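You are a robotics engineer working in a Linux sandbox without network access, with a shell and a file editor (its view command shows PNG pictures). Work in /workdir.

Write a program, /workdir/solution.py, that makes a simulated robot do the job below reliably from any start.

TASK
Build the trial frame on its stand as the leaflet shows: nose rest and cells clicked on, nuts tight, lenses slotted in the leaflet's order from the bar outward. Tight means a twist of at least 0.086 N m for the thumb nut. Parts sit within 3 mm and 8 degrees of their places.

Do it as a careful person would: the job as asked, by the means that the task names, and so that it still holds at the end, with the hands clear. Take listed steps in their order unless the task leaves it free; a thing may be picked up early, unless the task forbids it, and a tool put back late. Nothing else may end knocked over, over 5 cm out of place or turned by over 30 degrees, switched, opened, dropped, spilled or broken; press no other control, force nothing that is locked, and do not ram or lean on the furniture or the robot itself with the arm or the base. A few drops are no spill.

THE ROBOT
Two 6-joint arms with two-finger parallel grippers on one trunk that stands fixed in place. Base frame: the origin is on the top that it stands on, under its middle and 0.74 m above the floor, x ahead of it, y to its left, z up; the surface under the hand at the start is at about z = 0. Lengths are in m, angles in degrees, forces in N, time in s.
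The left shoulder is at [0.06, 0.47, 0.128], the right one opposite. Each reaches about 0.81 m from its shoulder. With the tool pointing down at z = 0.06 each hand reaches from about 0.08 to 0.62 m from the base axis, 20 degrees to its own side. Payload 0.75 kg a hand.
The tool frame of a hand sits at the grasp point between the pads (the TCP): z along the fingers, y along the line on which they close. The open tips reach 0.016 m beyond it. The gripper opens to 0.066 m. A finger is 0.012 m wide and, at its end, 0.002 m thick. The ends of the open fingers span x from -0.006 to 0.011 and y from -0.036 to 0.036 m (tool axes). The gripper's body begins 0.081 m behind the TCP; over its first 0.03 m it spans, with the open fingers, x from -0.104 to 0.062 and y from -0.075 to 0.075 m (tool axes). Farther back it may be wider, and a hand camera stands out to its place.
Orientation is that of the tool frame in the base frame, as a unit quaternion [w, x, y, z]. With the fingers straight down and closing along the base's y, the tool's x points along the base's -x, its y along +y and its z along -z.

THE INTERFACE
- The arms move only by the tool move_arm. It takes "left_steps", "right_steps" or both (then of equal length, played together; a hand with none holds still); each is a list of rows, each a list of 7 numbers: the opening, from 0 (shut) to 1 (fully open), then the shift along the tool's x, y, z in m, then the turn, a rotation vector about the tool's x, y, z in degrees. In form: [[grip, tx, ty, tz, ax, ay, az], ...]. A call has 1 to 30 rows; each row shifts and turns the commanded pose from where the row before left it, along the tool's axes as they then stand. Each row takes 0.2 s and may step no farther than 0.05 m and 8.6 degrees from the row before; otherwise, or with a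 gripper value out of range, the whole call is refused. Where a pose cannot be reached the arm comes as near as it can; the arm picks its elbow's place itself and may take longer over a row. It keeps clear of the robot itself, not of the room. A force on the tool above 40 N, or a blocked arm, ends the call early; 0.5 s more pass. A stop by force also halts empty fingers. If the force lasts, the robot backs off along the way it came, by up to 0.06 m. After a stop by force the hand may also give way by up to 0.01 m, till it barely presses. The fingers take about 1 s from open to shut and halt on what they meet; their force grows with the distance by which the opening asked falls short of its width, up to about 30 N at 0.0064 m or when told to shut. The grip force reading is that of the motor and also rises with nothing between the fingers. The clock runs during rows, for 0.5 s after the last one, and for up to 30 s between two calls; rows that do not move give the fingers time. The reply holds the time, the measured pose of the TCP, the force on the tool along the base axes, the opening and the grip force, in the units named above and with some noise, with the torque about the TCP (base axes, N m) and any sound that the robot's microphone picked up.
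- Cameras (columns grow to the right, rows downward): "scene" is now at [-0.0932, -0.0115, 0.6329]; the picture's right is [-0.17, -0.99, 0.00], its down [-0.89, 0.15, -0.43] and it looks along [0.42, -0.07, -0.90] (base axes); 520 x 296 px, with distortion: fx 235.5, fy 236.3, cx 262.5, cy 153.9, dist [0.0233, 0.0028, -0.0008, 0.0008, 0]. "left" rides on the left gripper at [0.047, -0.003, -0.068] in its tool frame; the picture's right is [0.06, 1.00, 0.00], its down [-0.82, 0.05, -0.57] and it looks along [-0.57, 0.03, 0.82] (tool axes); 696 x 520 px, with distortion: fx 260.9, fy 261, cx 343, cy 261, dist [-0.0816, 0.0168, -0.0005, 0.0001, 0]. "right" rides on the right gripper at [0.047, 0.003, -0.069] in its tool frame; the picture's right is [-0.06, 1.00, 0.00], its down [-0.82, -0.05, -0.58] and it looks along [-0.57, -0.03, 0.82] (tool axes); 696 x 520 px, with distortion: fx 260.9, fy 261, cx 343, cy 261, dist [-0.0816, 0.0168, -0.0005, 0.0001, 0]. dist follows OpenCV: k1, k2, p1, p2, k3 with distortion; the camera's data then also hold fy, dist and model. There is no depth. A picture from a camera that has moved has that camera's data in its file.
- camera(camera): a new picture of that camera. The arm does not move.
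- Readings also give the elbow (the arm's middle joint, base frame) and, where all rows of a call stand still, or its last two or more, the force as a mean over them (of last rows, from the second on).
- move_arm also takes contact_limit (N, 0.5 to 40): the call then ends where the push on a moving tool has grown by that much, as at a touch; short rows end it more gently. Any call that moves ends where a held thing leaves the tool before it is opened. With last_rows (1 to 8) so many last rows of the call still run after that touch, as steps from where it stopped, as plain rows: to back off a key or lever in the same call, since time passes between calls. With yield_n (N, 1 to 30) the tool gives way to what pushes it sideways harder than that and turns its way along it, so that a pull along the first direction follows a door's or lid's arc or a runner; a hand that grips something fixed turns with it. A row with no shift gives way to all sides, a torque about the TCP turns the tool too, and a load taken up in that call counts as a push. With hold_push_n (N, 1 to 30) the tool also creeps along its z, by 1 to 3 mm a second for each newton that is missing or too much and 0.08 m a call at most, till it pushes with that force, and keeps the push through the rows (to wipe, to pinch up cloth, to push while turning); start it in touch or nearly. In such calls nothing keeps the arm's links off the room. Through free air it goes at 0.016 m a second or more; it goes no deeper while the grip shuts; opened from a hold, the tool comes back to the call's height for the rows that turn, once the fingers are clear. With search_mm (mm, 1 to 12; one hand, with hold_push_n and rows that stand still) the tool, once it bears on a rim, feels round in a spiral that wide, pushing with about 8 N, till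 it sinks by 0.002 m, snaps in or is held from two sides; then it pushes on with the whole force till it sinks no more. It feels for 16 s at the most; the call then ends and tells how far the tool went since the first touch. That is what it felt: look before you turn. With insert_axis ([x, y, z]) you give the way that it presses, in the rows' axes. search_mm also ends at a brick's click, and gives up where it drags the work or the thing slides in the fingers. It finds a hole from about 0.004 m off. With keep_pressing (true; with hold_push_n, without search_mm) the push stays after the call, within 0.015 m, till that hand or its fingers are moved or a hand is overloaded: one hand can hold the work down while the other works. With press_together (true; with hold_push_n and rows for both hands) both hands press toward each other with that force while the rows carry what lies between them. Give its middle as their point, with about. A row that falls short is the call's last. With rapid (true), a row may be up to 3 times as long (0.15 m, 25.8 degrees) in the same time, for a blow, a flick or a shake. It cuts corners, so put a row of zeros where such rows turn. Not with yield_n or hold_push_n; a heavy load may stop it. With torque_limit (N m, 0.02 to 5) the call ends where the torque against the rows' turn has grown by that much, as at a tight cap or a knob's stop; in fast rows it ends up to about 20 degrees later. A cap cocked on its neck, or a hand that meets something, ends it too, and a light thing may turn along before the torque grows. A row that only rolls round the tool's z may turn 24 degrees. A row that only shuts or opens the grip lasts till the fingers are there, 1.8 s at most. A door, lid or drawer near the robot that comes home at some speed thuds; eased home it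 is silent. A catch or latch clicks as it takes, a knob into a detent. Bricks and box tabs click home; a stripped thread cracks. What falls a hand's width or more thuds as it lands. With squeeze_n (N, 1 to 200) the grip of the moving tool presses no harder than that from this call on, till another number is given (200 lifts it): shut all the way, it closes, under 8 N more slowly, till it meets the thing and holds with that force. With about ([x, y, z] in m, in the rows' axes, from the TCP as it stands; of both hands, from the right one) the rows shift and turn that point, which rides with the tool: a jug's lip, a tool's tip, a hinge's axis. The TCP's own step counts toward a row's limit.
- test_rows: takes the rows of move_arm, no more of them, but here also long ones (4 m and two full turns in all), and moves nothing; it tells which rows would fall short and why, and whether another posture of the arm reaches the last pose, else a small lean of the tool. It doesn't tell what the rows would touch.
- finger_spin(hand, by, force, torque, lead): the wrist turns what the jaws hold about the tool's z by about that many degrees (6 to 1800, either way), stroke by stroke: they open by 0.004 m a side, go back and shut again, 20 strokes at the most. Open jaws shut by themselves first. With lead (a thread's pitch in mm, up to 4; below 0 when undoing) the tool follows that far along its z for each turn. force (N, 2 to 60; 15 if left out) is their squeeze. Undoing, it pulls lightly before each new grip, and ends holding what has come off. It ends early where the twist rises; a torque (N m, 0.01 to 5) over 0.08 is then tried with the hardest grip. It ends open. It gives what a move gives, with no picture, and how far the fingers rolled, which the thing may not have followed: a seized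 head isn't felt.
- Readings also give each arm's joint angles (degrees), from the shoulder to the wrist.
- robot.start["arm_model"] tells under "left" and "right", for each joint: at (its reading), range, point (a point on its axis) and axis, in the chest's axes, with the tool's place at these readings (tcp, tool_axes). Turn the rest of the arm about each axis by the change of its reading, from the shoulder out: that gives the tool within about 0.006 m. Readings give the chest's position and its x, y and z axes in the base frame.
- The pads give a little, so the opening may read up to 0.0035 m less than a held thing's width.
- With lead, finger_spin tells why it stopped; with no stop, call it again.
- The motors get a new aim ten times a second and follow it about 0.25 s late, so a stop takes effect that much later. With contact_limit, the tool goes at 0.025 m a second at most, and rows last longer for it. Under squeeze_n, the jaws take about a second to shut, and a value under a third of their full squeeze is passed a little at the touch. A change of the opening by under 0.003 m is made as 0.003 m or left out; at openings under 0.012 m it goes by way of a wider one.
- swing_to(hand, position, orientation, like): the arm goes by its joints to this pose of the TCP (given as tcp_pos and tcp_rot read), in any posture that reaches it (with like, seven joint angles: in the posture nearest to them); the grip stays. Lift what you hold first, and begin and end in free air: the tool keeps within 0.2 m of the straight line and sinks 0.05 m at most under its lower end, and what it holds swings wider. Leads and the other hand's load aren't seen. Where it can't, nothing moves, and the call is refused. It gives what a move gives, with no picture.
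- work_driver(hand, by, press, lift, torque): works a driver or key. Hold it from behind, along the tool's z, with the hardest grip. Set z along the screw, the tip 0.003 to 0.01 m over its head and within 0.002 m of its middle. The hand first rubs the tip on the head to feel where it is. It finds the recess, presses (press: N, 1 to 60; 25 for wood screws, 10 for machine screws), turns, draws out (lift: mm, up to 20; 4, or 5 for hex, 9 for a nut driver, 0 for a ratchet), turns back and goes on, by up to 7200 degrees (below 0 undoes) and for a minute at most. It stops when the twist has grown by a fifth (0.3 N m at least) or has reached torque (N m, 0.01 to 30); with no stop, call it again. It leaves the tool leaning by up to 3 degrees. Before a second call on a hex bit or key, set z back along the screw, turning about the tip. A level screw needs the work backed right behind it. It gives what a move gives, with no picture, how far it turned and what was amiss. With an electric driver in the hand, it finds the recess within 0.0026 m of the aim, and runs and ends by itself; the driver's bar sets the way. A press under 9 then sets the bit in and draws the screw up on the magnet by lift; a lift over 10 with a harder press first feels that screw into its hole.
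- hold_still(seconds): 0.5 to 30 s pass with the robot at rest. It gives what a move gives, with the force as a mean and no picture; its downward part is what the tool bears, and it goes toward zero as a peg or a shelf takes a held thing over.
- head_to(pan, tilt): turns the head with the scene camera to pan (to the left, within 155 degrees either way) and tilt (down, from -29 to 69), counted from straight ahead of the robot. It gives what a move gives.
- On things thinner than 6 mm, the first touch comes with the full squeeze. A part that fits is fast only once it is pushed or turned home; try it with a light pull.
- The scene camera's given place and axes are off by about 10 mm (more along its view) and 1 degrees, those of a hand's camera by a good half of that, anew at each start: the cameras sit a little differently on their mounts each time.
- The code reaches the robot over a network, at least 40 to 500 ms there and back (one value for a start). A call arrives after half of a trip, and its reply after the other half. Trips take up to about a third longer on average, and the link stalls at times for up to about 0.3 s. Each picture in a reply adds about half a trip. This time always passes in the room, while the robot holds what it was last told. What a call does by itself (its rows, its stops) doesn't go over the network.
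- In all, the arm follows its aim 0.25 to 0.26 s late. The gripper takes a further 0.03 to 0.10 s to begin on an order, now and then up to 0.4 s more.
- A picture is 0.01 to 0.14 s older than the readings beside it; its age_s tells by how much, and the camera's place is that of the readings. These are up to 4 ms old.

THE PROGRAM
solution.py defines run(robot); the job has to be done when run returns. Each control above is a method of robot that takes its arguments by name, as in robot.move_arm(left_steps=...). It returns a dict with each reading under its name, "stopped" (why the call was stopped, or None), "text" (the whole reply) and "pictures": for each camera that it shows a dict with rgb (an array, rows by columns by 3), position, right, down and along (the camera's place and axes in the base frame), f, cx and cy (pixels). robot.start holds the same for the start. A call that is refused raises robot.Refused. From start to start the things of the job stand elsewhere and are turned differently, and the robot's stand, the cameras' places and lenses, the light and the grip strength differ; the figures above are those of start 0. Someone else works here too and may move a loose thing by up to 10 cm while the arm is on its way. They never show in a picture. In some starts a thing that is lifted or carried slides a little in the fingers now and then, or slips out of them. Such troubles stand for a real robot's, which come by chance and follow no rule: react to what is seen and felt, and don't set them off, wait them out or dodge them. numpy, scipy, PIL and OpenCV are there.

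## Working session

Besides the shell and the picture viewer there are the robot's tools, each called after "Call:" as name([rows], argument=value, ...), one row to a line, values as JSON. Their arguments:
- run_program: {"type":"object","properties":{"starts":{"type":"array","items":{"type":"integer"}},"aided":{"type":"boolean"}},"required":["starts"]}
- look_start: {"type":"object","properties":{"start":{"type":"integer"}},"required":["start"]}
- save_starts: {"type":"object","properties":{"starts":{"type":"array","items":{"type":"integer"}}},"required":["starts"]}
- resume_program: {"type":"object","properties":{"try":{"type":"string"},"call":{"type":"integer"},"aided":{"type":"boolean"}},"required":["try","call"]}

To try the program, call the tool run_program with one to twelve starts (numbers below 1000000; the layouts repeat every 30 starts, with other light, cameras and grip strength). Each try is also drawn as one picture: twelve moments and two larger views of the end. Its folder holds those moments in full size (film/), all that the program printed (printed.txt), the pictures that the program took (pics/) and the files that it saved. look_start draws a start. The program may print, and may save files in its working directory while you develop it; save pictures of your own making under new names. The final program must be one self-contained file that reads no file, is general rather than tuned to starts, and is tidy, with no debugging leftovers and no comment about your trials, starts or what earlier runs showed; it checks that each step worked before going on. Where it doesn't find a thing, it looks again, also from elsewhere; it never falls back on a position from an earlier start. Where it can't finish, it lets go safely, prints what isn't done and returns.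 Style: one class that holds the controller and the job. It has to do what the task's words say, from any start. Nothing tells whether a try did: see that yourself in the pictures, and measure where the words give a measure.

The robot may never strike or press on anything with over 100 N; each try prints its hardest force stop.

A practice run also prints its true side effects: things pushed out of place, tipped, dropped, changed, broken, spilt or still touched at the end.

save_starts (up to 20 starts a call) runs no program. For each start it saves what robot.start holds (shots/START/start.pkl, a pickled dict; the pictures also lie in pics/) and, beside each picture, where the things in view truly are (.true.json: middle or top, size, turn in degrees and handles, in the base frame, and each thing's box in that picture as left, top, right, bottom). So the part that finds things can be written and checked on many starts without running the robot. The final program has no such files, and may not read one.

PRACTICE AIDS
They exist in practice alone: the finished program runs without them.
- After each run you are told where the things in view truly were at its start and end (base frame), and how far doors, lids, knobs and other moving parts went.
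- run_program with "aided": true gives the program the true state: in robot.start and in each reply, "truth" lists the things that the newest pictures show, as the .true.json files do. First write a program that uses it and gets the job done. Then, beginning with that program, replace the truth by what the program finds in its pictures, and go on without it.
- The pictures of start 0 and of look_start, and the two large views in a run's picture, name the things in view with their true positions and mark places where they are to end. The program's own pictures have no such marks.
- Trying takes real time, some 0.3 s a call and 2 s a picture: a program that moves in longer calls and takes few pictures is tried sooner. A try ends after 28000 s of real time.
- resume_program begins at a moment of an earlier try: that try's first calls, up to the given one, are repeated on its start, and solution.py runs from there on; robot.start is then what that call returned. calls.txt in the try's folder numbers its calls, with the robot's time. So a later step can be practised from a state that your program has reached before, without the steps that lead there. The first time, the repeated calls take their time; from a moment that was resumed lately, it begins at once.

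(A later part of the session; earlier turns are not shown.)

```bash
cd /workdir && cat src/k_hands.py src/l_job.py
```

```text
    # -- Handling the parts ----------------------------------------------------------------------

    def hover(self, arm, tool):
        """Travel to straight above a pose, with the hand and its load over the top of things."""
        height = max(30, CEILING - 10 - carry(tool, self.extent(arm))[:, 2].min())
        self.travel(arm, self.posture(arm, lifted(tool, height)))

    def glide(self, arm, tool, pace=12.0):
        self.follow(arm, self.line_to(arm, tool), pace)

    def back_off(self, arm, direction, distance):
        """Move straight away from something, whatever the commanded pose is."""
        self.move(arm, self.line_to(arm, pose(distance * direction) @ self.place_of(arm)), 10, learn=False)

    def see(self, arm, thing, *others):
        """Look at a part or a plate that has to show, and to be where it was; the hand's load has to show too."""
        def middle():
            return inv(self.place_of(arm)) @ self.place_of(thing) @ pose(thing.shape.middle)

        was = middle()
        view = self.look(arm, thing, *others)
        for wanted in thing, arm.load:
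            # A lens in the hand is seen edge on, if at all; the fingers' opening vouches for it.
            felt = wanted and wanted is arm.load and wanted.kind == 'lens' and abs(arm.opening - arm.bite) < 0.7
            if wanted and wanted not in view.seen and not felt:
                wanted.examined = False
                raise Setback(f'the {wanted.name} does not show')
        shift, turn = np.linalg.norm(np.split(gap(middle(), was), 2), axis=1)
        if thing is not arm.load and (shift > 12 or (turn > 12 and thing.kind != 'nut')):
            raise Setback(f'the {thing.name} has moved')
        return view

    def approach(self, arm, target, along, keys, things, tolerance, aside=np.zeros(3)):
        """Bring the tool exactly to a pose from a little way off, looking first. The target gives that pose."""
        def before(distance, share=0):
            return pose(share * aside - distance * along) @ target()

        for attempt in range(4):
            trim = arm.trim if attempt else np.zeros(6)
            self.glide(arm, before(16, 1), 10)
            if attempt == 0:
                self.see(arm, *things)
            arm.trim = trim
            for distance, share in (12, 0.3), (8.5, 0), (5.5, 0), (2.5, 0), (0, 0):
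                self.check(arm, self.inch(arm, before(distance, share), keys.mean(0), along))
            if np.linalg.norm(self.aside(arm, target(), keys, along), axis=1).max() < tolerance + 0.25 * attempt:
                return
        raise Setback(f'the {arm.name} hand does not come into line')

    def lower(self, arm, tool, key, depth, up=EZ):
        """Go on down to some depth below a pose, or till the hand bears on something or a clip snaps.

        Gives how high above the pose the key point of the tool stays.
        """
        def height(place):
            return (carry(place, key) - carry(tool, key)) @ up

        asked, here = height(links(arm.name, arm.wanted, arm.errors)[-1]), height(self.place_of(arm))
        arm.free, self.touched = arm.force, True
        while here > 0.4 - depth and asked > here - 9 and 'snap' not in self.heard:
            asked -= np.clip(here + depth, 0.8, 3)
            stopped = self.inch(arm, pose(asked * up) @ tool, key, -up)
            last, here = here, height(self.place_of(arm))
            self.note('lower', float(asked), float(here), arm.force, FrameBuilder.aside(self, arm, tool, key[None], up)[0])
            if stopped or ((arm.force - arm.free) @ up > 6 and last - here < 0.8):
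                break
        return here

    def press(self, arm, key, most, travel):
        """Press down ever harder, with no push to the side, till a clip snaps or the hand has sunk by some way."""
        def height():
            return carry(self.place_of(arm), key)[2]

        top = height()
        for _ in range(16):
            spare = most - np.linalg.norm(arm.force)
            if spare < 0 or height() < top - travel or 'snap' in self.heard or not arm.sure:
                break
            more = np.r_[0.5 * (arm.force - arm.free)[:2], -min(4, spare + 1.5)]
            self.send(arm, [arm.aim + yielding(arm.name, arm.q, key, more)])
            self.note('press', float(height() - top), arm.force)

    def take_hold(self, arm, thing, grasp):
        """Shut the fingers on a part, which they turn and centre between them."""
        self.set_grip(arm, 0)
        if not max(0.8, grasp.width - 4.5) < arm.opening < grasp.width + 1.5:
            raise Setback(f'the {thing.name} is not between the fingers as it should be')
        local, pinch = inv(self.place_of(arm)) @ self.place_of(thing), carry(grasp.tool, BITE)
        axis = local[:3, :3] @ grasp.tool[:3, 1]
        turned = rot(unit(np.cross(axis, EY)) * angle_between(axis, EY)) @ local[:3, :3]
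        local = pose(carry(local, pinch) * (1, 0, 1), turned) @ pose(-pinch)
        self.put(thing, arm, self.place_of(arm) @ local, 'held')
        self.loosen(thing, (1, 0.4, 1, 1, 3, 1.5))
        arm.load, arm.bite, thing.width, thing.examined = thing, arm.opening, grasp.width, True

    def let_go(self, arm, opening):
        self.relax(arm)
        arm.load = None
        self.set_grip(arm, opening)
        self.back_off(arm, EZ, 35)

    def pick(self, arm, thing, grasp, turn, opening):
        def target():
            return self.place_of(thing) @ grasp.tool

        self.lay(thing, self.place_of(thing) @ turn)
        thing.failed.append((arm, grasp))
        arm.grip = opening / 66
        self.hover(arm, target())
        self.see(arm, thing)
        self.approach(arm, lambda: lifted(target(), 2), -EZ, BITE[None], [thing], 1.2)
        thing.examined = False
        # Where the fingertips have to come close to the top that the part lies on, they feel for that top.
        spare = self.headroom(target(), opening)
        if self.lower(arm, target(), BITE, 3 if spare < 1 else 0) > 3:
            raise Setback(f'the fingers do not get down beside the {thing.name}')
        self.relax(arm)
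        self.take_hold(arm, thing, grasp)
        self.back_off(arm, EZ, 25)
        self.see(arm, thing)
        thing.failed.pop()

    def hand_over(self, thing, grasp, place):
        giver = thing.parent
        taker = self.other(giver)

        def target():
            return self.place_of(thing) @ grasp.tool

        self.travel(giver, joints_for(giver.name, place @ inv(thing.local), giver.errors))
        self.loosen(thing, CARRIED)
        self.see(giver, thing)
        taker.grip = min(66, grasp.width + 12) / 66
        self.travel(taker, joints_for(taker.name, target() @ pose((0, 0, -STAND_OFF)), taker.errors), beside=True)
        width = thing.width
        try:
            self.see(taker, thing)
            self.glide(taker, target() @ pose((0, 0, -40)))
            self.see(taker, thing)
            self.approach(taker, target, target()[:3, 2], BITE[None], [thing], 1.2)
            self.take_hold(taker, thing, grasp)
        except Setback:
            thing.failed.append((taker, grasp))
            self.set_grip(taker, grasp.width + 12)
            self.back_off(taker, -self.place_of(taker)[:3, 2], STAND_OFF / 2)
            raise
        giver.load = None
        self.set_grip(giver, width + 10)
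        self.back_off(giver, -self.place_of(giver)[:3, 2], STAND_OFF)
        self.see(taker, thing)

    def lay_down(self, arm, thing, place):
        """Put a part down on the bench, to take it anew."""
        def target():
            return place @ inv(thing.local)

        self.hover(arm, target())
        self.loosen(thing, CARRIED)
        self.see(arm, thing)
        self.glide(arm, lifted(target(), 9))
        self.lower(arm, target(), BITE, 4)
        self.lay(thing, place)
        self.let_go(arm, thing.width + 12)
        thing.examined = thing in self.look(arm, thing).seen

    def set_aside(self, arm):
        """Put down on a bare spot, by feel, what a hand holds in a way that is not known."""
        thing, spot = arm.load, self.bare_spots(arm.load)[0]
        self.travel(arm, self.viewpoint(arm, spot, 150, tilts=(9,))[1])
        tool = lifted(self.place_of(arm), 19 - self.place_of(arm)[2, 3])
        self.glide(arm, lifted(tool, min(2 * thing.shape.radius, CEILING - 30)))
        self.lower(arm, tool, BITE, 0)
        self.lose(thing)
        self.let_go(arm, thing.width + 20)

    # -- Fitting the parts -----------------------------------------------------------------------

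    def see_seat(self, arm, thing):
        """Look at the place where a part goes. The bar is free to roll a little in its pockets."""
        bar = self.parts[0]
        if thing is bar:
            self.see(arm, self.stand)
            return
        self.loosen(bar, (0.1, 0.2, 0, 1.5, 0, 0))
        view = self.see(arm, self.stand, thing.base, bar, thing)
        sound = self.seated(bar) if bar in view.seen else self.fit(view, bar).count < 200
        if self.touched and not sound:
            bar.examined = self.touched = False
            raise Setback('the bar is not as it was')

    def rises(self, thing):
        """How high each of the spots on top of a part stands above where it belongs."""
        tops = SEATS[thing.kind].tops
        return (carry(inv(self.goal_of(thing)) @ self.place_of(thing), tops) - tops)[:, 2]

    def seated(self, thing):
        shift, turn = self.misfit(thing, self.place_of(thing))
        return np.linalg.norm(shift) < 2.6 and turn < 7 and self.rises(thing).max() < 2.4

    def expect_seated(self, thing, height):
        self.put(thing, thing.base, self.goal_of(thing) @ pose(height * EZ), 'placed')
        self.loosen(thing, SEATS[thing.kind].play)

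    def insert(self, arm, thing, offset, opening):
        """Bring the part in the hand onto its seat, or to an offset from that, and let it go."""
        seat, beside = SEATS[thing.kind], DITHER[thing.misses % len(DITHER)]
        entry = seat.entry - offset[2, 3]

        def target(height=0.0):
            return self.goal_of(thing) @ pose((*beside, height)) @ offset @ inv(thing.local)

        self.hover(arm, target(entry))
        self.loosen(thing, CARRIED)
        self.see_seat(arm, thing)
        keys, (_, back, up) = carry(thing.local, seat.keys), self.goal_of(thing)[:3, :3].T
        self.approach(arm, lambda: target(entry + 1.5), -up, keys, [self.stand, thing.base], 0.8, seat.behind * back)
        height = self.lower(arm, target(), keys.mean(0), 0 if seat.drop else 3, up)
        if height > seat.catch:
            self.loosen(thing, CARRIED)
            self.look(arm, thing.base)
            height = gap(self.place_of(thing), self.goal_of(thing) @ offset)[:3] @ up
        if height > seat.catch:
            thing.misses += 1
            raise Setback(f'the {thing.name} does not go in')
        over_seat = np.linalg.norm(carry(inv(thing.local), BITE)[:2]) < 5
        if thing.kind in CLIPS and over_seat and angle_between(self.place_of(arm)[:3, 2], -EZ) < 20:
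            self.press(arm, carry(thing.local, (0, 0, 0)), 24, 3.5)
        thing.done = thing.kind in CLIPS and 'snap' in self.heard
        self.expect_seated(thing, 0 if thing.done else seat.left)
        self.let_go(arm, opening)
        self.check_fit(arm, thing)

    def check_fit(self, arm, thing):
        """See how a part sits once the hand has left it."""
        view = self.look(arm, thing.base, thing)
        self.note('sits', thing in view.seen, *self.misfit(thing, self.place_of(thing)), self.rises(thing))
        thing.examined = thing.done or (thing in view.seen and self.in_seat(thing, self.place_of(thing)))
        if thing.examined and thing.kind not in FASTENED and self.seated(thing):
            thing.done = True

    def come_down_on(self, thing, spot, key, width, opening, upright):
        """Bring a point of an empty hand to just above a spot of a part that is on its seat."""
        arm, local = self.stance(thing, spot, key, width, upright)

        def target(height=0.0):
            return self.goal_of(thing) @ pose((height + self.rises(thing).max()) * EZ) @ local

        arm.grip = opening / 66
        self.hover(arm, target())
        self.see_seat(arm, thing)
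        self.approach(arm, lambda: target(3), -EZ, key[None], [self.stand, thing.base, thing], 0.8)
        return arm, target()

    def push_home(self, thing):
        """Press a part down with the shut fingers."""
        rises = self.rises(thing)
        arm, tool = self.come_down_on(thing, SEATS[thing.kind].tops[rises.argmax()], TIP, 0, 0, 1)
        rise = self.rises(thing).max()
        rise += self.lower(arm, tool, TIP, rise + 3.5)
        if thing.kind in CLIPS:
            self.press(arm, TIP, 36, rise + 3)
        thing.done = 'snap' in self.heard if thing.kind in CLIPS else abs(rise) < 2.4 and np.sum(rises > 2.4) < 2
        self.expect_seated(thing, 0)
        self.relax(arm)
        self.back_off(arm, EZ, 35)
        self.check_fit(arm, thing)
        if not thing.done:
            raise Setback(f'the {thing.name} does not go home')

    def roll_range(self, arm):
        """By how much a hand can turn about its own axis, against the clock and with it."""
        def clear(angle):
            q = arm.q - SIDE[arm.name] * angle * np.eye(6)[5]
            return abs(q[5]) < 160 and self.room_gap(self.balls(arm, q)) > 3

        return [max([0, *itertools.takewhile(clear, range(0, 400 * way, 8 * way))], key=abs) for way in (-1, 1)]

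    def twist_on(self, arm):
        """The twist that a hand puts on what it holds, with the clock."""
        return -arm.torque @ links(arm.name, arm.q)[-1][:3, 2]

    def tighten(self, thing):
        """Run a nut down by some strokes with a light grip; once it is down, tighten it with a firm one."""
        arm, tool = self.come_down_on(thing, (0, 0, 6), TIP * EZ, NUT_WIDTH, NUT_WIDTH + 10, 4)
        strokes = np.clip(round(self.rises(thing).max() / 0.58), 1, 3)
        self.lower(arm, tool, TIP * EZ, 0)
        self.relax(arm)
        back, forth = self.roll_range(arm)
        self.roll(arm, NUT_WIDTH + 10, back)
        for _ in range(strokes):
            self.roll(arm, NUT_WIDTH - 2.5, forth - back)
            self.note('stroke', float(forth - back), float(arm.opening), f'{self.twist_on(arm):.3f}', arm.force, (inv(tool) @ self.place_of(arm) @ pose(TIP * EZ))[:3, 3] - TIP * EZ)
            if not NUT_WIDTH - 4 < arm.opening < NUT_WIDTH + 2:
                thing.examined = False
                raise Setback(f'the {thing.name} is not between the fingers')
            self.roll(arm, NUT_WIDTH + 10, back - forth)
        twists = []
        while strokes == 1 and len(twists) < 25 and not thing.done:
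            self.roll(arm, 0, 1.5)
            twists.append(self.twist_on(arm))
            self.note('twist', f'{twists[-1]:.3f}', float(arm.q[5] - arm.aim[5]), float(arm.opening))
            thing.done = sum(twists[-2:]) > 2 * TIGHT
        self.set_grip(arm, NUT_WIDTH + 10)
        self.expect_seated(thing, max(0, self.rises(thing).max() - 0.58 * strokes))
        self.back_off(arm, EZ, 25)
        self.check_fit(arm, thing)

    # -- The job ---------------------------------------------------------------------------------

    def add_parts(self):
        """The parts in the leaflet's order, each with the thing that it goes on and its pose there."""
        sides = (-1, 'left'), (1, 'right')
        bar = self.add_thing('bar', 'bar', self.stand, pose((0, -30, 76)))
        self.add_thing('nose rest', 'nose rest', bar, pose())
        cells = {side: self.add_thing(word + ' cell', 'cell', bar, pose((32 * side, 0, 0))) for side, word in sides}
        for (model, z), (side, word) in itertools.product((('side arm', 0), ('nut', 3)), sides):
            self.add_thing(f'{word} {model}', model, bar, pose((70 * side, 0, z)))
        for slot, side in itertools.product(range(3), cells):
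            name = LENS_ORDER[side][slot] + ' lens'
            self.add_thing(name, name, cells[side], pose((0, -12.4 - 7 * slot, -36.3)))
        return self.things[len(self.plates):]

    def recover(self):
        """After a setback: let go of what is not held properly, and get the hands up and free."""
        for arm in self.arms:
            if arm.load and arm.opening < arm.bite - min(3, arm.bite / 2):
                self.lose(arm.load)
            if arm.load is None and 66 * arm.grip < arm.opening - 0.5:
                self.set_grip(arm, arm.opening + 8)
            path = self.rise(arm, arm.q)
            if len(path) > 1:
                self.move(arm, path, 12, learn=False)

    def review_load(self, arm):
        """Have another look at a part that did not show in the hand, against the bare bench."""
        thing = arm.load
        view = self.look_at(self.bare_spots(thing)[0], 150, arms=[arm])
        thing.examined = view is not None and thing in view.seen
        if not thing.examined:
            self.set_aside(arm)

    def advance(self, thing):
        """Do the next thing that a part needs."""
        holder = next((arm for arm in self.arms if arm.load and arm.load is not thing), None)
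        if not all(plate.examined for plate in self.plates):
            self.survey()
        elif thing.state == 'unseen':
            self.find(thing)
        elif thing.state == 'held' and not thing.examined:
            self.review_load(thing.parent)
        elif not thing.examined:
            self.examine(thing)
        elif holder:
            self.set_aside(holder)
        elif thing.state != 'placed':
            step = self.plan(thing)
            if step is None:
                self.note('NOWAY', thing.name)
                thing.examined, thing.steps = False, thing.steps + 3
                if thing.state == 'held':
                    self.set_aside(thing.parent)
            else:
                step()
        elif thing.kind == 'nut':
            self.tighten(thing)
        else:
            self.push_home(thing)

    def work(self):
        """Go on with the first part that is not done, till there is none or one has taken too many steps."""
        while thing := next((part for part in self.parts if not (part.done and part.examined)), None):
            thing.steps, self.heard = thing.steps + 1, ''
            if thing.steps > MOST_STEPS:
                raise Setback(f'the {thing.name} could not be fitted')
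            try:
                self.advance(thing)
            except Setback as setback:
                self.note('SETBACK', setback)
                self.recover()

    def check_frame(self):
        """Look over the finished frame from several sides."""
        views = self.look_around(carry(self.place_of(self.stand), (0, -25, 60)), 170, 3)
        for part in self.parts:
            fit = self.fit_in(views, part, self.place_of(part), LEEWAY['placed'])
            self.note('final', part.name, float(merit(fit)), fit.count, *self.misfit(part, fit.place))

    def build(self):
        self.get_bearings()
        self.work()
        self.check_frame()
        for arm in self.arms:
            self.park(arm)
```

```bash
cd /workdir && cat src/b_models.py src/d_arms.py && cat x_log.py
```

```text
# ---------------------------------------------------------------------------
# The things of the job. In each, x runs along the bar, z is up and the front
# is toward -y, as they stand in the finished frame.
# ---------------------------------------------------------------------------

PLATE_TOP = 8


def moved(solids, by):
    return [s + np.array(by, float) for s in solids]


def wall(span, foot, top, heights, axis=0):
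    """A wall drawn out along an axis that narrows from its foot to its top."""
    low, knee, high = heights
    return prism([(foot[0], low), (foot[1], low), (foot[1], knee), (top[1], high),
                  (top[0], high), (foot[0], knee)], span, axis)


def stand_solids():
    side = wall((60.3, 78.3), (5.5, 8.4), (6.6, 8.4), (64, 70, 72))
    front = [box((60.3, 81.6), (-8.4, 8.4), (8, 64)), *mirrored([side], 1),
             wall((-8.4, 8.4), (78.7, 81.6), (79.7, 81.6), (64, 70, 72), 1)]
    rear = [box((-7.8, 7.8), (-4.9, 4.9), (8, 76.3)),
            *mirrored([wall((-4.9, 4.9), (5.2, 7.8), (6.1, 7.8), (76.3, 80.5, 82.3), 1)])]
    return {'teal': [plate(91.7, 79.7, 9.8, 8)]
            + mirrored(moved(front, (0, -30, 0)) + moved(rear, (70, 50, 0)))}


def parts_board_solids():
    posts = [box((48.2, 61.8), (y - 4.7, y + 4.7), (8, 70)) for y in (12, 78)]
    posts.append(box((60.2, 71.8), (-76.7, -67.3), (8, 54.3)))
    posts += [prism(circle(1.7, (2, y), 8), (8, 12)) for y in (-75, -35)]
    rest = [box((-7.9, 7.9), (75.1, 84.9), (8, 42)), *mirrored([box((5.6, 7.9), (75.1, 84.9), (42, 48))]),
            prism(circle(5.9), (8, 43)), prism(circle(1.7, count=8), (43, 46.5))]
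    return {'wood': [plate(99.8, 99.8, 7.7, 8)],
            'steel': posts + moved(rest, (-42, -65, 0)) + moved(rest, (-80, -65, 0))}


def lens_board_solids():
    holder = mirrored([box((-21.5, 21.5), (2.7, 4.9), (8, 24.2))], 1)
    holder += mirrored([box((20.3, 21.5), (-2.7, 2.7), (8, 24.2))])
    rest = [box((-4.8, 4.8), (-8.4, 8.4), (8, 20)), *mirrored([box((-4.8, 4.8), (6, 8.4), (20, 24))], 1)]
    holders = [s for x in (-62, 0, 62) for y in (-8, -68) for s in moved(holder, (x, y, 0))]
    return {'wood': [plate(99.8, 99.8, 7.7, 8)], 'steel': holders + mirrored(moved(rest, (55, 62, 0)))}


def bar_solids():
    stud = np.vstack([prism(circle(1.9, (70, 0), 16), (0, 8.8)), prism(circle(0.6, (70, 0), 16), (11,))])
    ribs = [box((x - 0.4, x + 0.4), (-4.8, 4.8), (0, 2.2)) for x in (7.9, 21.8, 42)]
    return {'dark': [box((-77.8, 77.8), (-4.9, 4.9), (-11.8, 0))], 'steel': mirrored([stud] + ribs)}


def clip_solids(half):
    return [box((-half, half), (-8.35, 8.35), (0, 4)), *mirrored([box((-half, half), (5.5, 8.35), (-11, 0))], 1)]


def cell_solids():
    jaw = [box((19.9, 22.9), (-31.3, -9), (-45, -33.1))]
    floor = [box((-8.2, 8.2), (-31.3, -9), (-58, -55.2))]
    for y in (-8.9, -15.9, -22.9, -29.9):
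        jaw.append(wall((15.5, 19.9), (y - 1.4, y + 1.4), (y - 0.2, y + 0.2), (-45, -33.5, -31.2)))
        floor.append(wall((-6.6, 6.6), (y - 1.4, y + 1.4), (y - 0.2, y + 0.2), (-55.2, -53, -50.5)))
    hoop = ring(17, 23.3, (-9, -5.7), 1, (0, -35.7)) + [box((-7.8, 7.8), (-9, -5.7), (-14.5, -9))]
    return {'steel': clip_solids(7.8) + hoop + mirrored(jaw) + floor}


def nose_rest_solids():
    pad = carry(pose((5.85, 0, -33.3), (0, -30, 0)), box((-1.3, 1.3), (6.3, 19.6), (-7.6, 7.6)))
    return {'orange': clip_solids(5.9) + [prism(circle(5.15), (4, 11.8))],
            'steel': [box((-2.9, 2.9), (6, 9.3), (-27, -8.6))], 'pale': mirrored([pad])}


def side_arm_solids():
    hook = carry(pose((0, 115.3, -9), (-46.5, 0, 0)), box((-2.85, 2.85), (-23, 23), (-3.8, 3.8)))
    return {'steel': ring(2.8, 6.5, (0, 3), count=16) + [box((-2.4, 2.4), (5, 23.5), (0, 3))],
            'dark': [box((-4.4, 4.4), (22.6, 99), (0.2, 9.6)), hook]}


def nut_solids():
    return {'brass': ring(2.35, 7.8, (3, 12)) + ring(2.35, 5.5, (0, 3))}


def lens_solids(colour):
    return {colour: ring(13.6, 18.85, (-1.35, 1.35), 1, count=32) + [box((-6.7, 6.7), (-1.35, 1.35), (17, 40.6))]}


def finger_solids():
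    """The finger on the +y side of a shut hand, in the tool's frame."""
    def piece(*outline):
        return np.array([(x, y, z) for x, z in outline for y in (
            0.111 * (16 - z) - 0.33, np.interp(z, (-42, -35.5, 16), (25.5, 21.7, 1.7)))])

    bulge = [(19.43 + 7.75 * math.cos(a * RAD), -49.63 + 7.75 * math.sin(a * RAD))
             for a in (45, 25, 5, -15, -35, -55, -72)]
    front, back = [(8.23, 16), (11.93, -1), (19.42, -35.5)], [(-1.47, 16), (-7.97, -1), (-21.1, -35.5)]
    hole = [(2.07, -1), (8.58, -35.5), (9.89, -42.4), (18.86, -51.9), (20.2, -52.6), (17.63, -54.7),
            (-18.45, -54.7), (-11.1, -35.5)]
    neck, heel, toe = (18.9, -38), (-19.5, -58.1), (18.85, -58.1)
    return [piece(*front[:2], *back[:2]), piece(*front[1:], *hole[:2]), piece(front[2], neck, *hole[1:3]),
            piece(neck, *bulge[:4], *hole[2:4]), piece(*bulge[3:], toe, *hole[3:5]), piece(toe, *hole[4:6]),
            piece(toe, heel, *hole[5:7]), piece(*back[1:], hole[0], hole[7]),
            piece(back[2], (-26.1, -48.6), (-26.9, -52), (-26.7, -54.6), heel, *hole[6:]),
            box((-19.5, 18.85), (7.9, 25.5), (-70.15, -58.1))]
# ---------------------------------------------------------------------------
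# The arms: six joints each, and the errors by which they differ from their readings.
# ---------------------------------------------------------------------------

SIDE = {'left': 1, 'right': -1}
UPPER, BEND, FORE, TOOL = 305.94, 11.25, 299.87, 199.82
LOWEST = np.array([-172, -100, 27, -150, 12, -172])
HIGHEST = np.array([172, 68, 172, 150, 123, 172])
PARKED = np.array([10.0, -25, 105, 0, 88, 0])
# Newton metres by which each joint resists a turn of one degree.
STIFFNESS = np.array([1.1, 6.7, 5.7, 0.25, 0.94, 0.26])
# Spread of: joint offsets, sag of shoulder and elbow, the base's pose, link lengths, the tool's pose.
ERROR_SPREAD = np.array([1, 1.5, 1.5, 2.5, 2.5, 2.5, 0.5, 0.5, 9, 9, 5, 0.5, 0.5, 0.5, 1.5, 1.5,
                         0.7, 0.7, 0.7, 0.2, 0.2, 0.2])
EXACT = np.zeros(len(ERROR_SPREAD))


def turn_y(angle, p=(0, 0, 0)):
    c, s = math.cos(angle * RAD), math.sin(angle * RAD)
    return np.array([[c, 0, s, p[0]], [0, 1, 0, p[1]], [-s, 0, c, p[2]], [0, 0, 0, 1]])


def turn_z(angle, p=(0, 0, 0)):
    c, s = math.cos(angle * RAD), math.sin(angle * RAD)
    return np.array([[c, -s, 0, p[0]], [s, c, 0, p[1]], [0, 0, 1, p[2]], [0, 0, 0, 1]])


def leverage(q):
    """How gravity loads the shoulder and the elbow."""
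    fore = math.sin((q[1] + q[2]) * RAD)
    return np.array([math.sin((q[1] + BEND) * RAD) + 0.6 * fore, fore]) - (1.0, 0.9)


def arm_base(hand, errors):
    return pose(errors[8:11] + (60, 470 * SIDE[hand], 128), errors[11:14])


def links(hand, q, errors=EXACT):
    """Frames of the six joints and of the tool."""
    q = q + errors[:6]
    q[1:3] += errors[6:8] * leverage(q)
    side, frames = -SIDE[hand], [arm_base(hand, errors)]
    for step in (turn_z(side * q[0]), turn_y(q[1] + BEND), turn_y(q[2] - BEND, (0, 0, UPPER + errors[14])),
                 turn_z(side * q[3], (0, 0, FORE + errors[15])), turn_y(q[4]), turn_z(side * q[5]),
                 pose(errors[16:19] + (0, 0, TOOL), errors[19:22])):
        frames.append(frames[-1] @ step)
    return frames[1:]


def joints_for(hand, tool, errors=EXACT):
    """Joint readings that put the tool there; out of reach, the elbow comes out straight."""
    flange = inv(arm_base(hand, errors)) @ tool @ inv(pose(errors[16:19] + (0, 0, TOOL), errors[19:22]))
    x, y, z = flange[:3, 3]
    upper, fore = UPPER + errors[14], FORE + errors[15]
    elbow = math.acos(min(1, max(-1, (x * x + y * y + z * z - upper ** 2 - fore ** 2) / (2 * upper * fore))))
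    lift = math.atan2(math.hypot(x, y), z) - math.atan2(fore * math.sin(elbow), upper + fore * math.cos(elbow))
    heading = math.atan2(y, x)
    w = (turn_z(heading / RAD) @ turn_y((lift + elbow) / RAD)).T @ flange
    side = -SIDE[hand]
    q = np.array([side * heading, lift, elbow, side * math.atan2(w[1, 2], w[0, 2]),
                  math.acos(min(1, max(-1, w[2, 2]))), side * math.atan2(w[2, 1], -w[2, 0])]) / RAD
    q[1:3] += (-BEND, BEND)
    q[1:3] -= errors[6:8] * leverage(q)
    return q - errors[:6]


def slack(q):
    """How far the joints are from their nearest limit."""
    return min((q - LOWEST).min(), (HIGHEST - q).min())


def error_jacobian(hand, q, errors):
    """The tool's motion, in the room's frame, for each of the arm's errors."""
    frames = links(hand, q, errors)
    moves = [adjoint(f) for f in frames]
    axes = np.array([m[:, 4] if k in (1, 2, 4) else -SIDE[hand] * m[:, 5] for k, m in enumerate(moves[:6])]).T
    return np.c_[axes, axes[:, 1:3] * leverage(q), adjoint(pose(frames[0][:3, 3])),
                 moves[1][:, 2], moves[2][:, 2], moves[6]]


def yielding(hand, q, point, force):
    """By how much the joints' aims have to lead them for a point of the tool to push with a force."""
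    at = carry(links(hand, q)[-1], point)
    slope = (adjoint(pose(-at)) @ error_jacobian(hand, q, EXACT))[:3, :6]
    return force @ slope / (1000 * RAD) / STIFFNESS


def leaning(hand, tool, pivot, lean):
    """A pose of the tool turned about a point in the room, so that the fingers point away from the shoulder."""
    axis = unit(np.cross(pivot - arm_base(hand, EXACT)[:3, 3], EZ))
    return pose(pivot, lean * axis) @ pose(-pivot) @ tool


def tool_reading(reply, hand):
    w, x, y, z = reply[hand + '_tcp_rot']
    return pose(np.array(reply[hand + '_tcp_pos']) * 1000, Rotation.from_quat((x, y, z, w)).as_matrix())


def joint_reading(reply, hand):
    """The joints' angles, refined by the tool's pose, which is read more finely."""
    q = np.delete(reply[hand + '_joint angles'], 2)
    tool = links(hand, q)[-1]
    weight = np.array([1, 1, 1, 1.3, 1.3, 1.3])
    slope = (adjoint(pose(-tool[:3, 3])) @ error_jacobian(hand, q, EXACT)[:, :6]) * weight[:, None]
    miss = gap(tool_reading(reply, hand), tool) * weight
    return q + np.linalg.solve(slope.T @ slope + np.eye(6), slope.T @ miss)


def camera_reading(picture):
    axes = np.array([picture['right'], picture['down'], picture['along']], float).T
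    return pose(np.array(picture['position']) * 1000, Rotation.from_matrix(axes).as_matrix())


def drag(q, way):
    """By how much each joint's aim has to lead it, against gravity and against friction along its way."""
    load = leverage(q)[0]
    sag = np.array([0, -1.1 - 0.8 * load, -0.33, 0.5 * math.sin(q[3] * RAD) * math.sin(q[4] * RAD),
                    -0.3 * math.sin((q[1] + q[2] + q[4]) * RAD), 0])
    return sag + way * np.array([0.22, 0.92 + 0.3 * load, 0.48, 0.18, 0.25, 0.22])


def between(a, b, share):
    return nudge(a, gap(b, a) * share)


def pointing(direction, side):
    """Axes with z along a direction and x as nearly as may be toward a side."""
    z = unit(direction)
    y = unit(np.cross(z, side))
    return np.c_[np.cross(y, z), y, z]


FINGERS = finger_solids()
# For keeping clear of things: a finger as plain wedges, and the rail, wrist, bracket and camera of a hand.
FINGER = make_shape({'dark': [
    np.vstack([box((-2, 8.5), (0, 1.9), (16,)), box((-21.5, 19.5), (0, 22), (-35.5,))]),
    box((-27, 27), (0, 26), (-81, -35.5))]})
PALM = make_shape({'dark': [
    box((-22, 22), (-75, 75), (-103, -81)), prism(circle(38, count=8), (-235, -101)),
    box((-104, -20), (-24, 24), (-135, -81)), box((20, 62), (-16, 16), (-110, -62))]})
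FINGER_ROOT = box((-21, 19), (8, 26), (-85, -68))
FOREARM = make_shape({'dark': [box((-35, 35), (-40, 40), (-310, 30))]})
PALM_CLOUD = PALM.cloud[np.unique((PALM.cloud / 9).round(), axis=0, return_index=True)[1]]
FINGER_CLOUD = FINGER.cloud[np.unique((FINGER.cloud / 3).round(), axis=0, return_index=True)[1]]


def both_fingers(points, opening):
    points = points + (0, opening / 2, 0)
    return [points, points * (1, -1, 1)]


def hand_cloud(opening):
    return np.vstack([PALM_CLOUD, *both_fingers(FINGER_CLOUD, opening)])


def hand_hull(opening):
    return np.vstack([PALM.hull, *both_fingers(FINGER.hull, opening)])


def hand_clearance(points, narrow, wide, reach=6.0):
    """How far points (in the tool's frame) stay from a hand whose opening goes from narrow to wide.

    The palm is given 4 mm more room than the fingers.
    """
    if len(points) == 0:
        return reach
    folded, y = points.copy(), np.abs(points[:, 1])
    folded[:, 1] = np.minimum(y - narrow / 2, np.maximum(y - wide / 2, 1.0))
    return -max(depth_in(FINGER, folded, reach).max(), depth_in(PALM, points, reach + 4).max() + 4)


# Balls (x, y, z, radius) that cover a hand, for keeping it from the other arm and the room.
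HAND_BALLS = np.array([(2, 18, -5, 26), (2, -18, -5, 26), (0, 32, -50, 36), (0, -32, -50, 36), (0, 48, -92, 36),
                       (0, -48, -92, 36), (-72, 0, -108, 46), (42, 0, -86, 34), (0, 0, -125, 48), (0, 0, -190, 48)])
MAST_BALLS = np.linspace((0, 0, 30, 50), (-60, 0, 630, 50), 12)
# The middle of what a hand's camera sees beside the fingers, as a direction in the tool's frame.
SIGHT = np.array([-0.156, 0, 0.988])
DOWN = np.diag([-1.0, 1.0, -1.0])


def arm_balls(hand, q, errors):
    frames = links(hand, q, errors)
    shoulder, elbow, wrist = (frames[k][:3, 3] for k in (1, 2, 3))
    limbs = np.vstack([np.linspace(shoulder, elbow, 5), np.linspace(elbow, wrist, 7)[1:-1]])
    return np.vstack([np.c_[limbs, np.full(len(limbs), 50)],
                      np.c_[carry(frames[6], HAND_BALLS[:, :3]), HAND_BALLS[:, 3]]])


def ball_gap(a, b):
    return (np.linalg.norm(a[:, None, :3] - b[:, :3], axis=2) - a[:, 3:] - b[:, 3]).min()


import pickle,os,io,time,traceback,re
np.set_printoptions(precision=1,suppress=True,linewidth=190)
class _P(pickle.Pickler):
    def persistent_id(s,o):
        for k,v in SHAPES.items():
            if o is v: return k
        if isinstance(o,SimpleNamespace) and (hasattr(o,'slope_x') or hasattr(o,'planes')): return 'none'
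    def reducer_override(s,o):
        return (SimpleNamespace,(),o.__dict__) if isinstance(o,Node) else NotImplemented
class _U(pickle.Unpickler):
    def persistent_load(s,k): return SHAPES.get(k)
    def find_class(s,m,n): return Node if n in('Node','SimpleNamespace') else super().find_class(m,n)
_SKIP=('robot','logf','shot','now','truth','txt','ncall','depth')
def _dump(B):
    f=io.BytesIO(); _P(f).dump({k:v for k,v in B.__dict__.items() if k not in _SKIP and not callable(v)}); return f.getvalue()
def _s(x):
    if isinstance(x,Node): return x.name if hasattr(x,'name') else f'grasp{carry(x.tool,BITE)}z{x.tool[:3,2]}y{x.tool[:3,1]}'
    if isinstance(x,np.ndarray): return str(twist(x) if x.shape==(4,4) else x)
    if isinstance(x,float): return f'{x:.2f}'
    if isinstance(x,(list,tuple)): return '['+','.join(map(_s,x))+']'
    return '' if callable(x) or isinstance(x,SimpleNamespace) else str(x)
class Logged(FrameBuilder):
    def __init__(s,robot,state=None):
        s.logf=open('log.pkl','wb'); s.txt=open('log.txt','w'); s.shot=s.now=s.ncall=s.depth=0; s.truth=robot.start.get('truth')
        if state is None: super().__init__(robot)
        else: s.__dict__.update(_U(io.BytesIO(state)).load()); s.robot=robot; s.take_readings(robot.start)
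    def note(s,*a): s.txt.write(f'{s.now:6.0f} c{s.ncall} '+' '*s.depth+' '.join(map(_s,a))+'\n'); s.txt.flush()
    def take_readings(s,reply):
        s.now=reply['time']; return super().take_readings(reply)
    def call(s,control,**kw):
        s.ncall+=1; r=super().call(control,**kw)
        extra=[l for l in r.get('text','').split('\n') if l.strip() and not re.match(r'(time|left_|right_|chest|head pan|(left|right) joints allow)',l)]
        if extra or r['stopped']: s.note('  >',control,r['stopped'],' | '.join(extra)[:500])
        return r
    def snap(s,arm,picture=None):
        given=picture is not None
        if not given:
            s.ncall+=1; r=s.robot.camera(camera=arm.name); picture=r['pictures'][arm.name]; s.truth=r.get('truth')
        p={k:v for k,v in picture.items() if k!='rgb'}
        p['png']=cv2.imencode('.png',np.uint8(picture['rgb']))[1] if given else None
        s.shot+=not given
        cov=s.cov; s.cov=np.float32(cov); state=_dump(s); s.cov=cov
        pickle.dump(dict(state=state,picture=p,arm=arm.name,truth=s.truth,time=s.now,shot=s.shot,where=[f.name for f in traceback.extract_stack()[-9:-1] if f.name not in('w','look')]),s.logf); s.logf.flush()
        s.merits=[]
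        return super().snap(arm,picture)
    def fit(s,view,thing,*a,**k):
        f=super().fit(view,thing,*a,**k); s.merits.append((thing,f)); return f
    def look(s,arm,*things):
        was={t:inv(s.place_of(arm))@s.place_of(t) for t in s.things if t.state!='unseen'}
        v=super().look(arm,*things); out=[]
        for t in dict.fromkeys(t for t,f in s.merits):
            F=[f for u,f in s.merits if u is t]; d=''
            if t in was and t in v.seen: g=gap(inv(s.place_of(arm))@s.place_of(t)@pose(t.shape.middle),was[t]@pose(t.shape.middle)); d=f' d{np.linalg.norm(g[:3]):.1f}/{np.linalg.norm(g[3:]):.1f}'
            out.append(('' if t in v.seen else '!')+t.name+' '+','.join(f'{merit(f)*100:.0f}' for f in F[:2])+(f'+{len(F)-2}' if len(F)>2 else '')+f' n{F[0].count}'+d)
        s.merits=[]; s.note(f'#{s.shot}',arm.name[0].upper(),'; '.join(out)); return v
    def aside(s,*a):
        r=super().aside(*a); s.note('aside',np.linalg.norm(r,axis=1)); return r
    def plan(s,thing):
        t=time.process_time()
        r=super().plan(thing); s.note('PLAN',thing.name,f'{time.process_time()-t:.1f}s'); return r
    def best_fit(s,views,thing,places,spread):
        f=super().best_fit(views,thing,places,spread)
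        if f and (len(places)>1 or merit(f)>0.3): s.note('best',thing.name,len(places),float(merit(f)),carry(f.place,thing.shape.middle),'up',f.place[2,:3])
        return f
    def take_hold(s,arm,*a):
        try: super().take_hold(arm,*a)
        finally: s.note('opening',float(arm.opening))
    def advance(s,thing):
        os.makedirs('states',exist_ok=True); open(f'states/{s.ncall}.pkl','wb').write(_dump(s))
        if s.now>LIMIT: raise TimeoutError
        try: super().advance(thing)
        except Setback as e:
            if SKIP and ('no way' in str(e) or thing.steps>=SKIP) and thing.kind!='bar':
                s.note('SKIPPED',thing.name,e); s.recover()
                for a in s.arms:
                    if a.load: s.set_aside(a)
                for t in s.parts:
                    if t is thing or t.base is thing or (thing.kind=='side arm' and t.name==thing.name.replace('side arm','nut')): t.done=t.examined=True
            else: raise
def _wrap(name):
    def w(s,*a,**k):
        s.note(name.upper(),*a); s.depth+=1
        try: return getattr(FrameBuilder,name)(s,*a,**k)
        finally: s.depth-=1
    setattr(Logged,name,w)
for _n in 'pick insert hand_over lay_down examine find search recover park lose tighten push_home check_all survey set_aside review_load'.split():
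    if hasattr(FrameBuilder,_n): _wrap(_n)
LIMIT,SKIP=1e9,0
def run(robot):
    state=open(RESUME,'rb').read() if 'RESUME' in globals() else None
    B=Logged(robot,state)
    try:
        if 'experiment' in globals(): experiment(B)
        elif state is None: B.build()
        else: B.work()
    except Exception: B.note(traceback.format_exc()[-600:])
    B.note('END')
```

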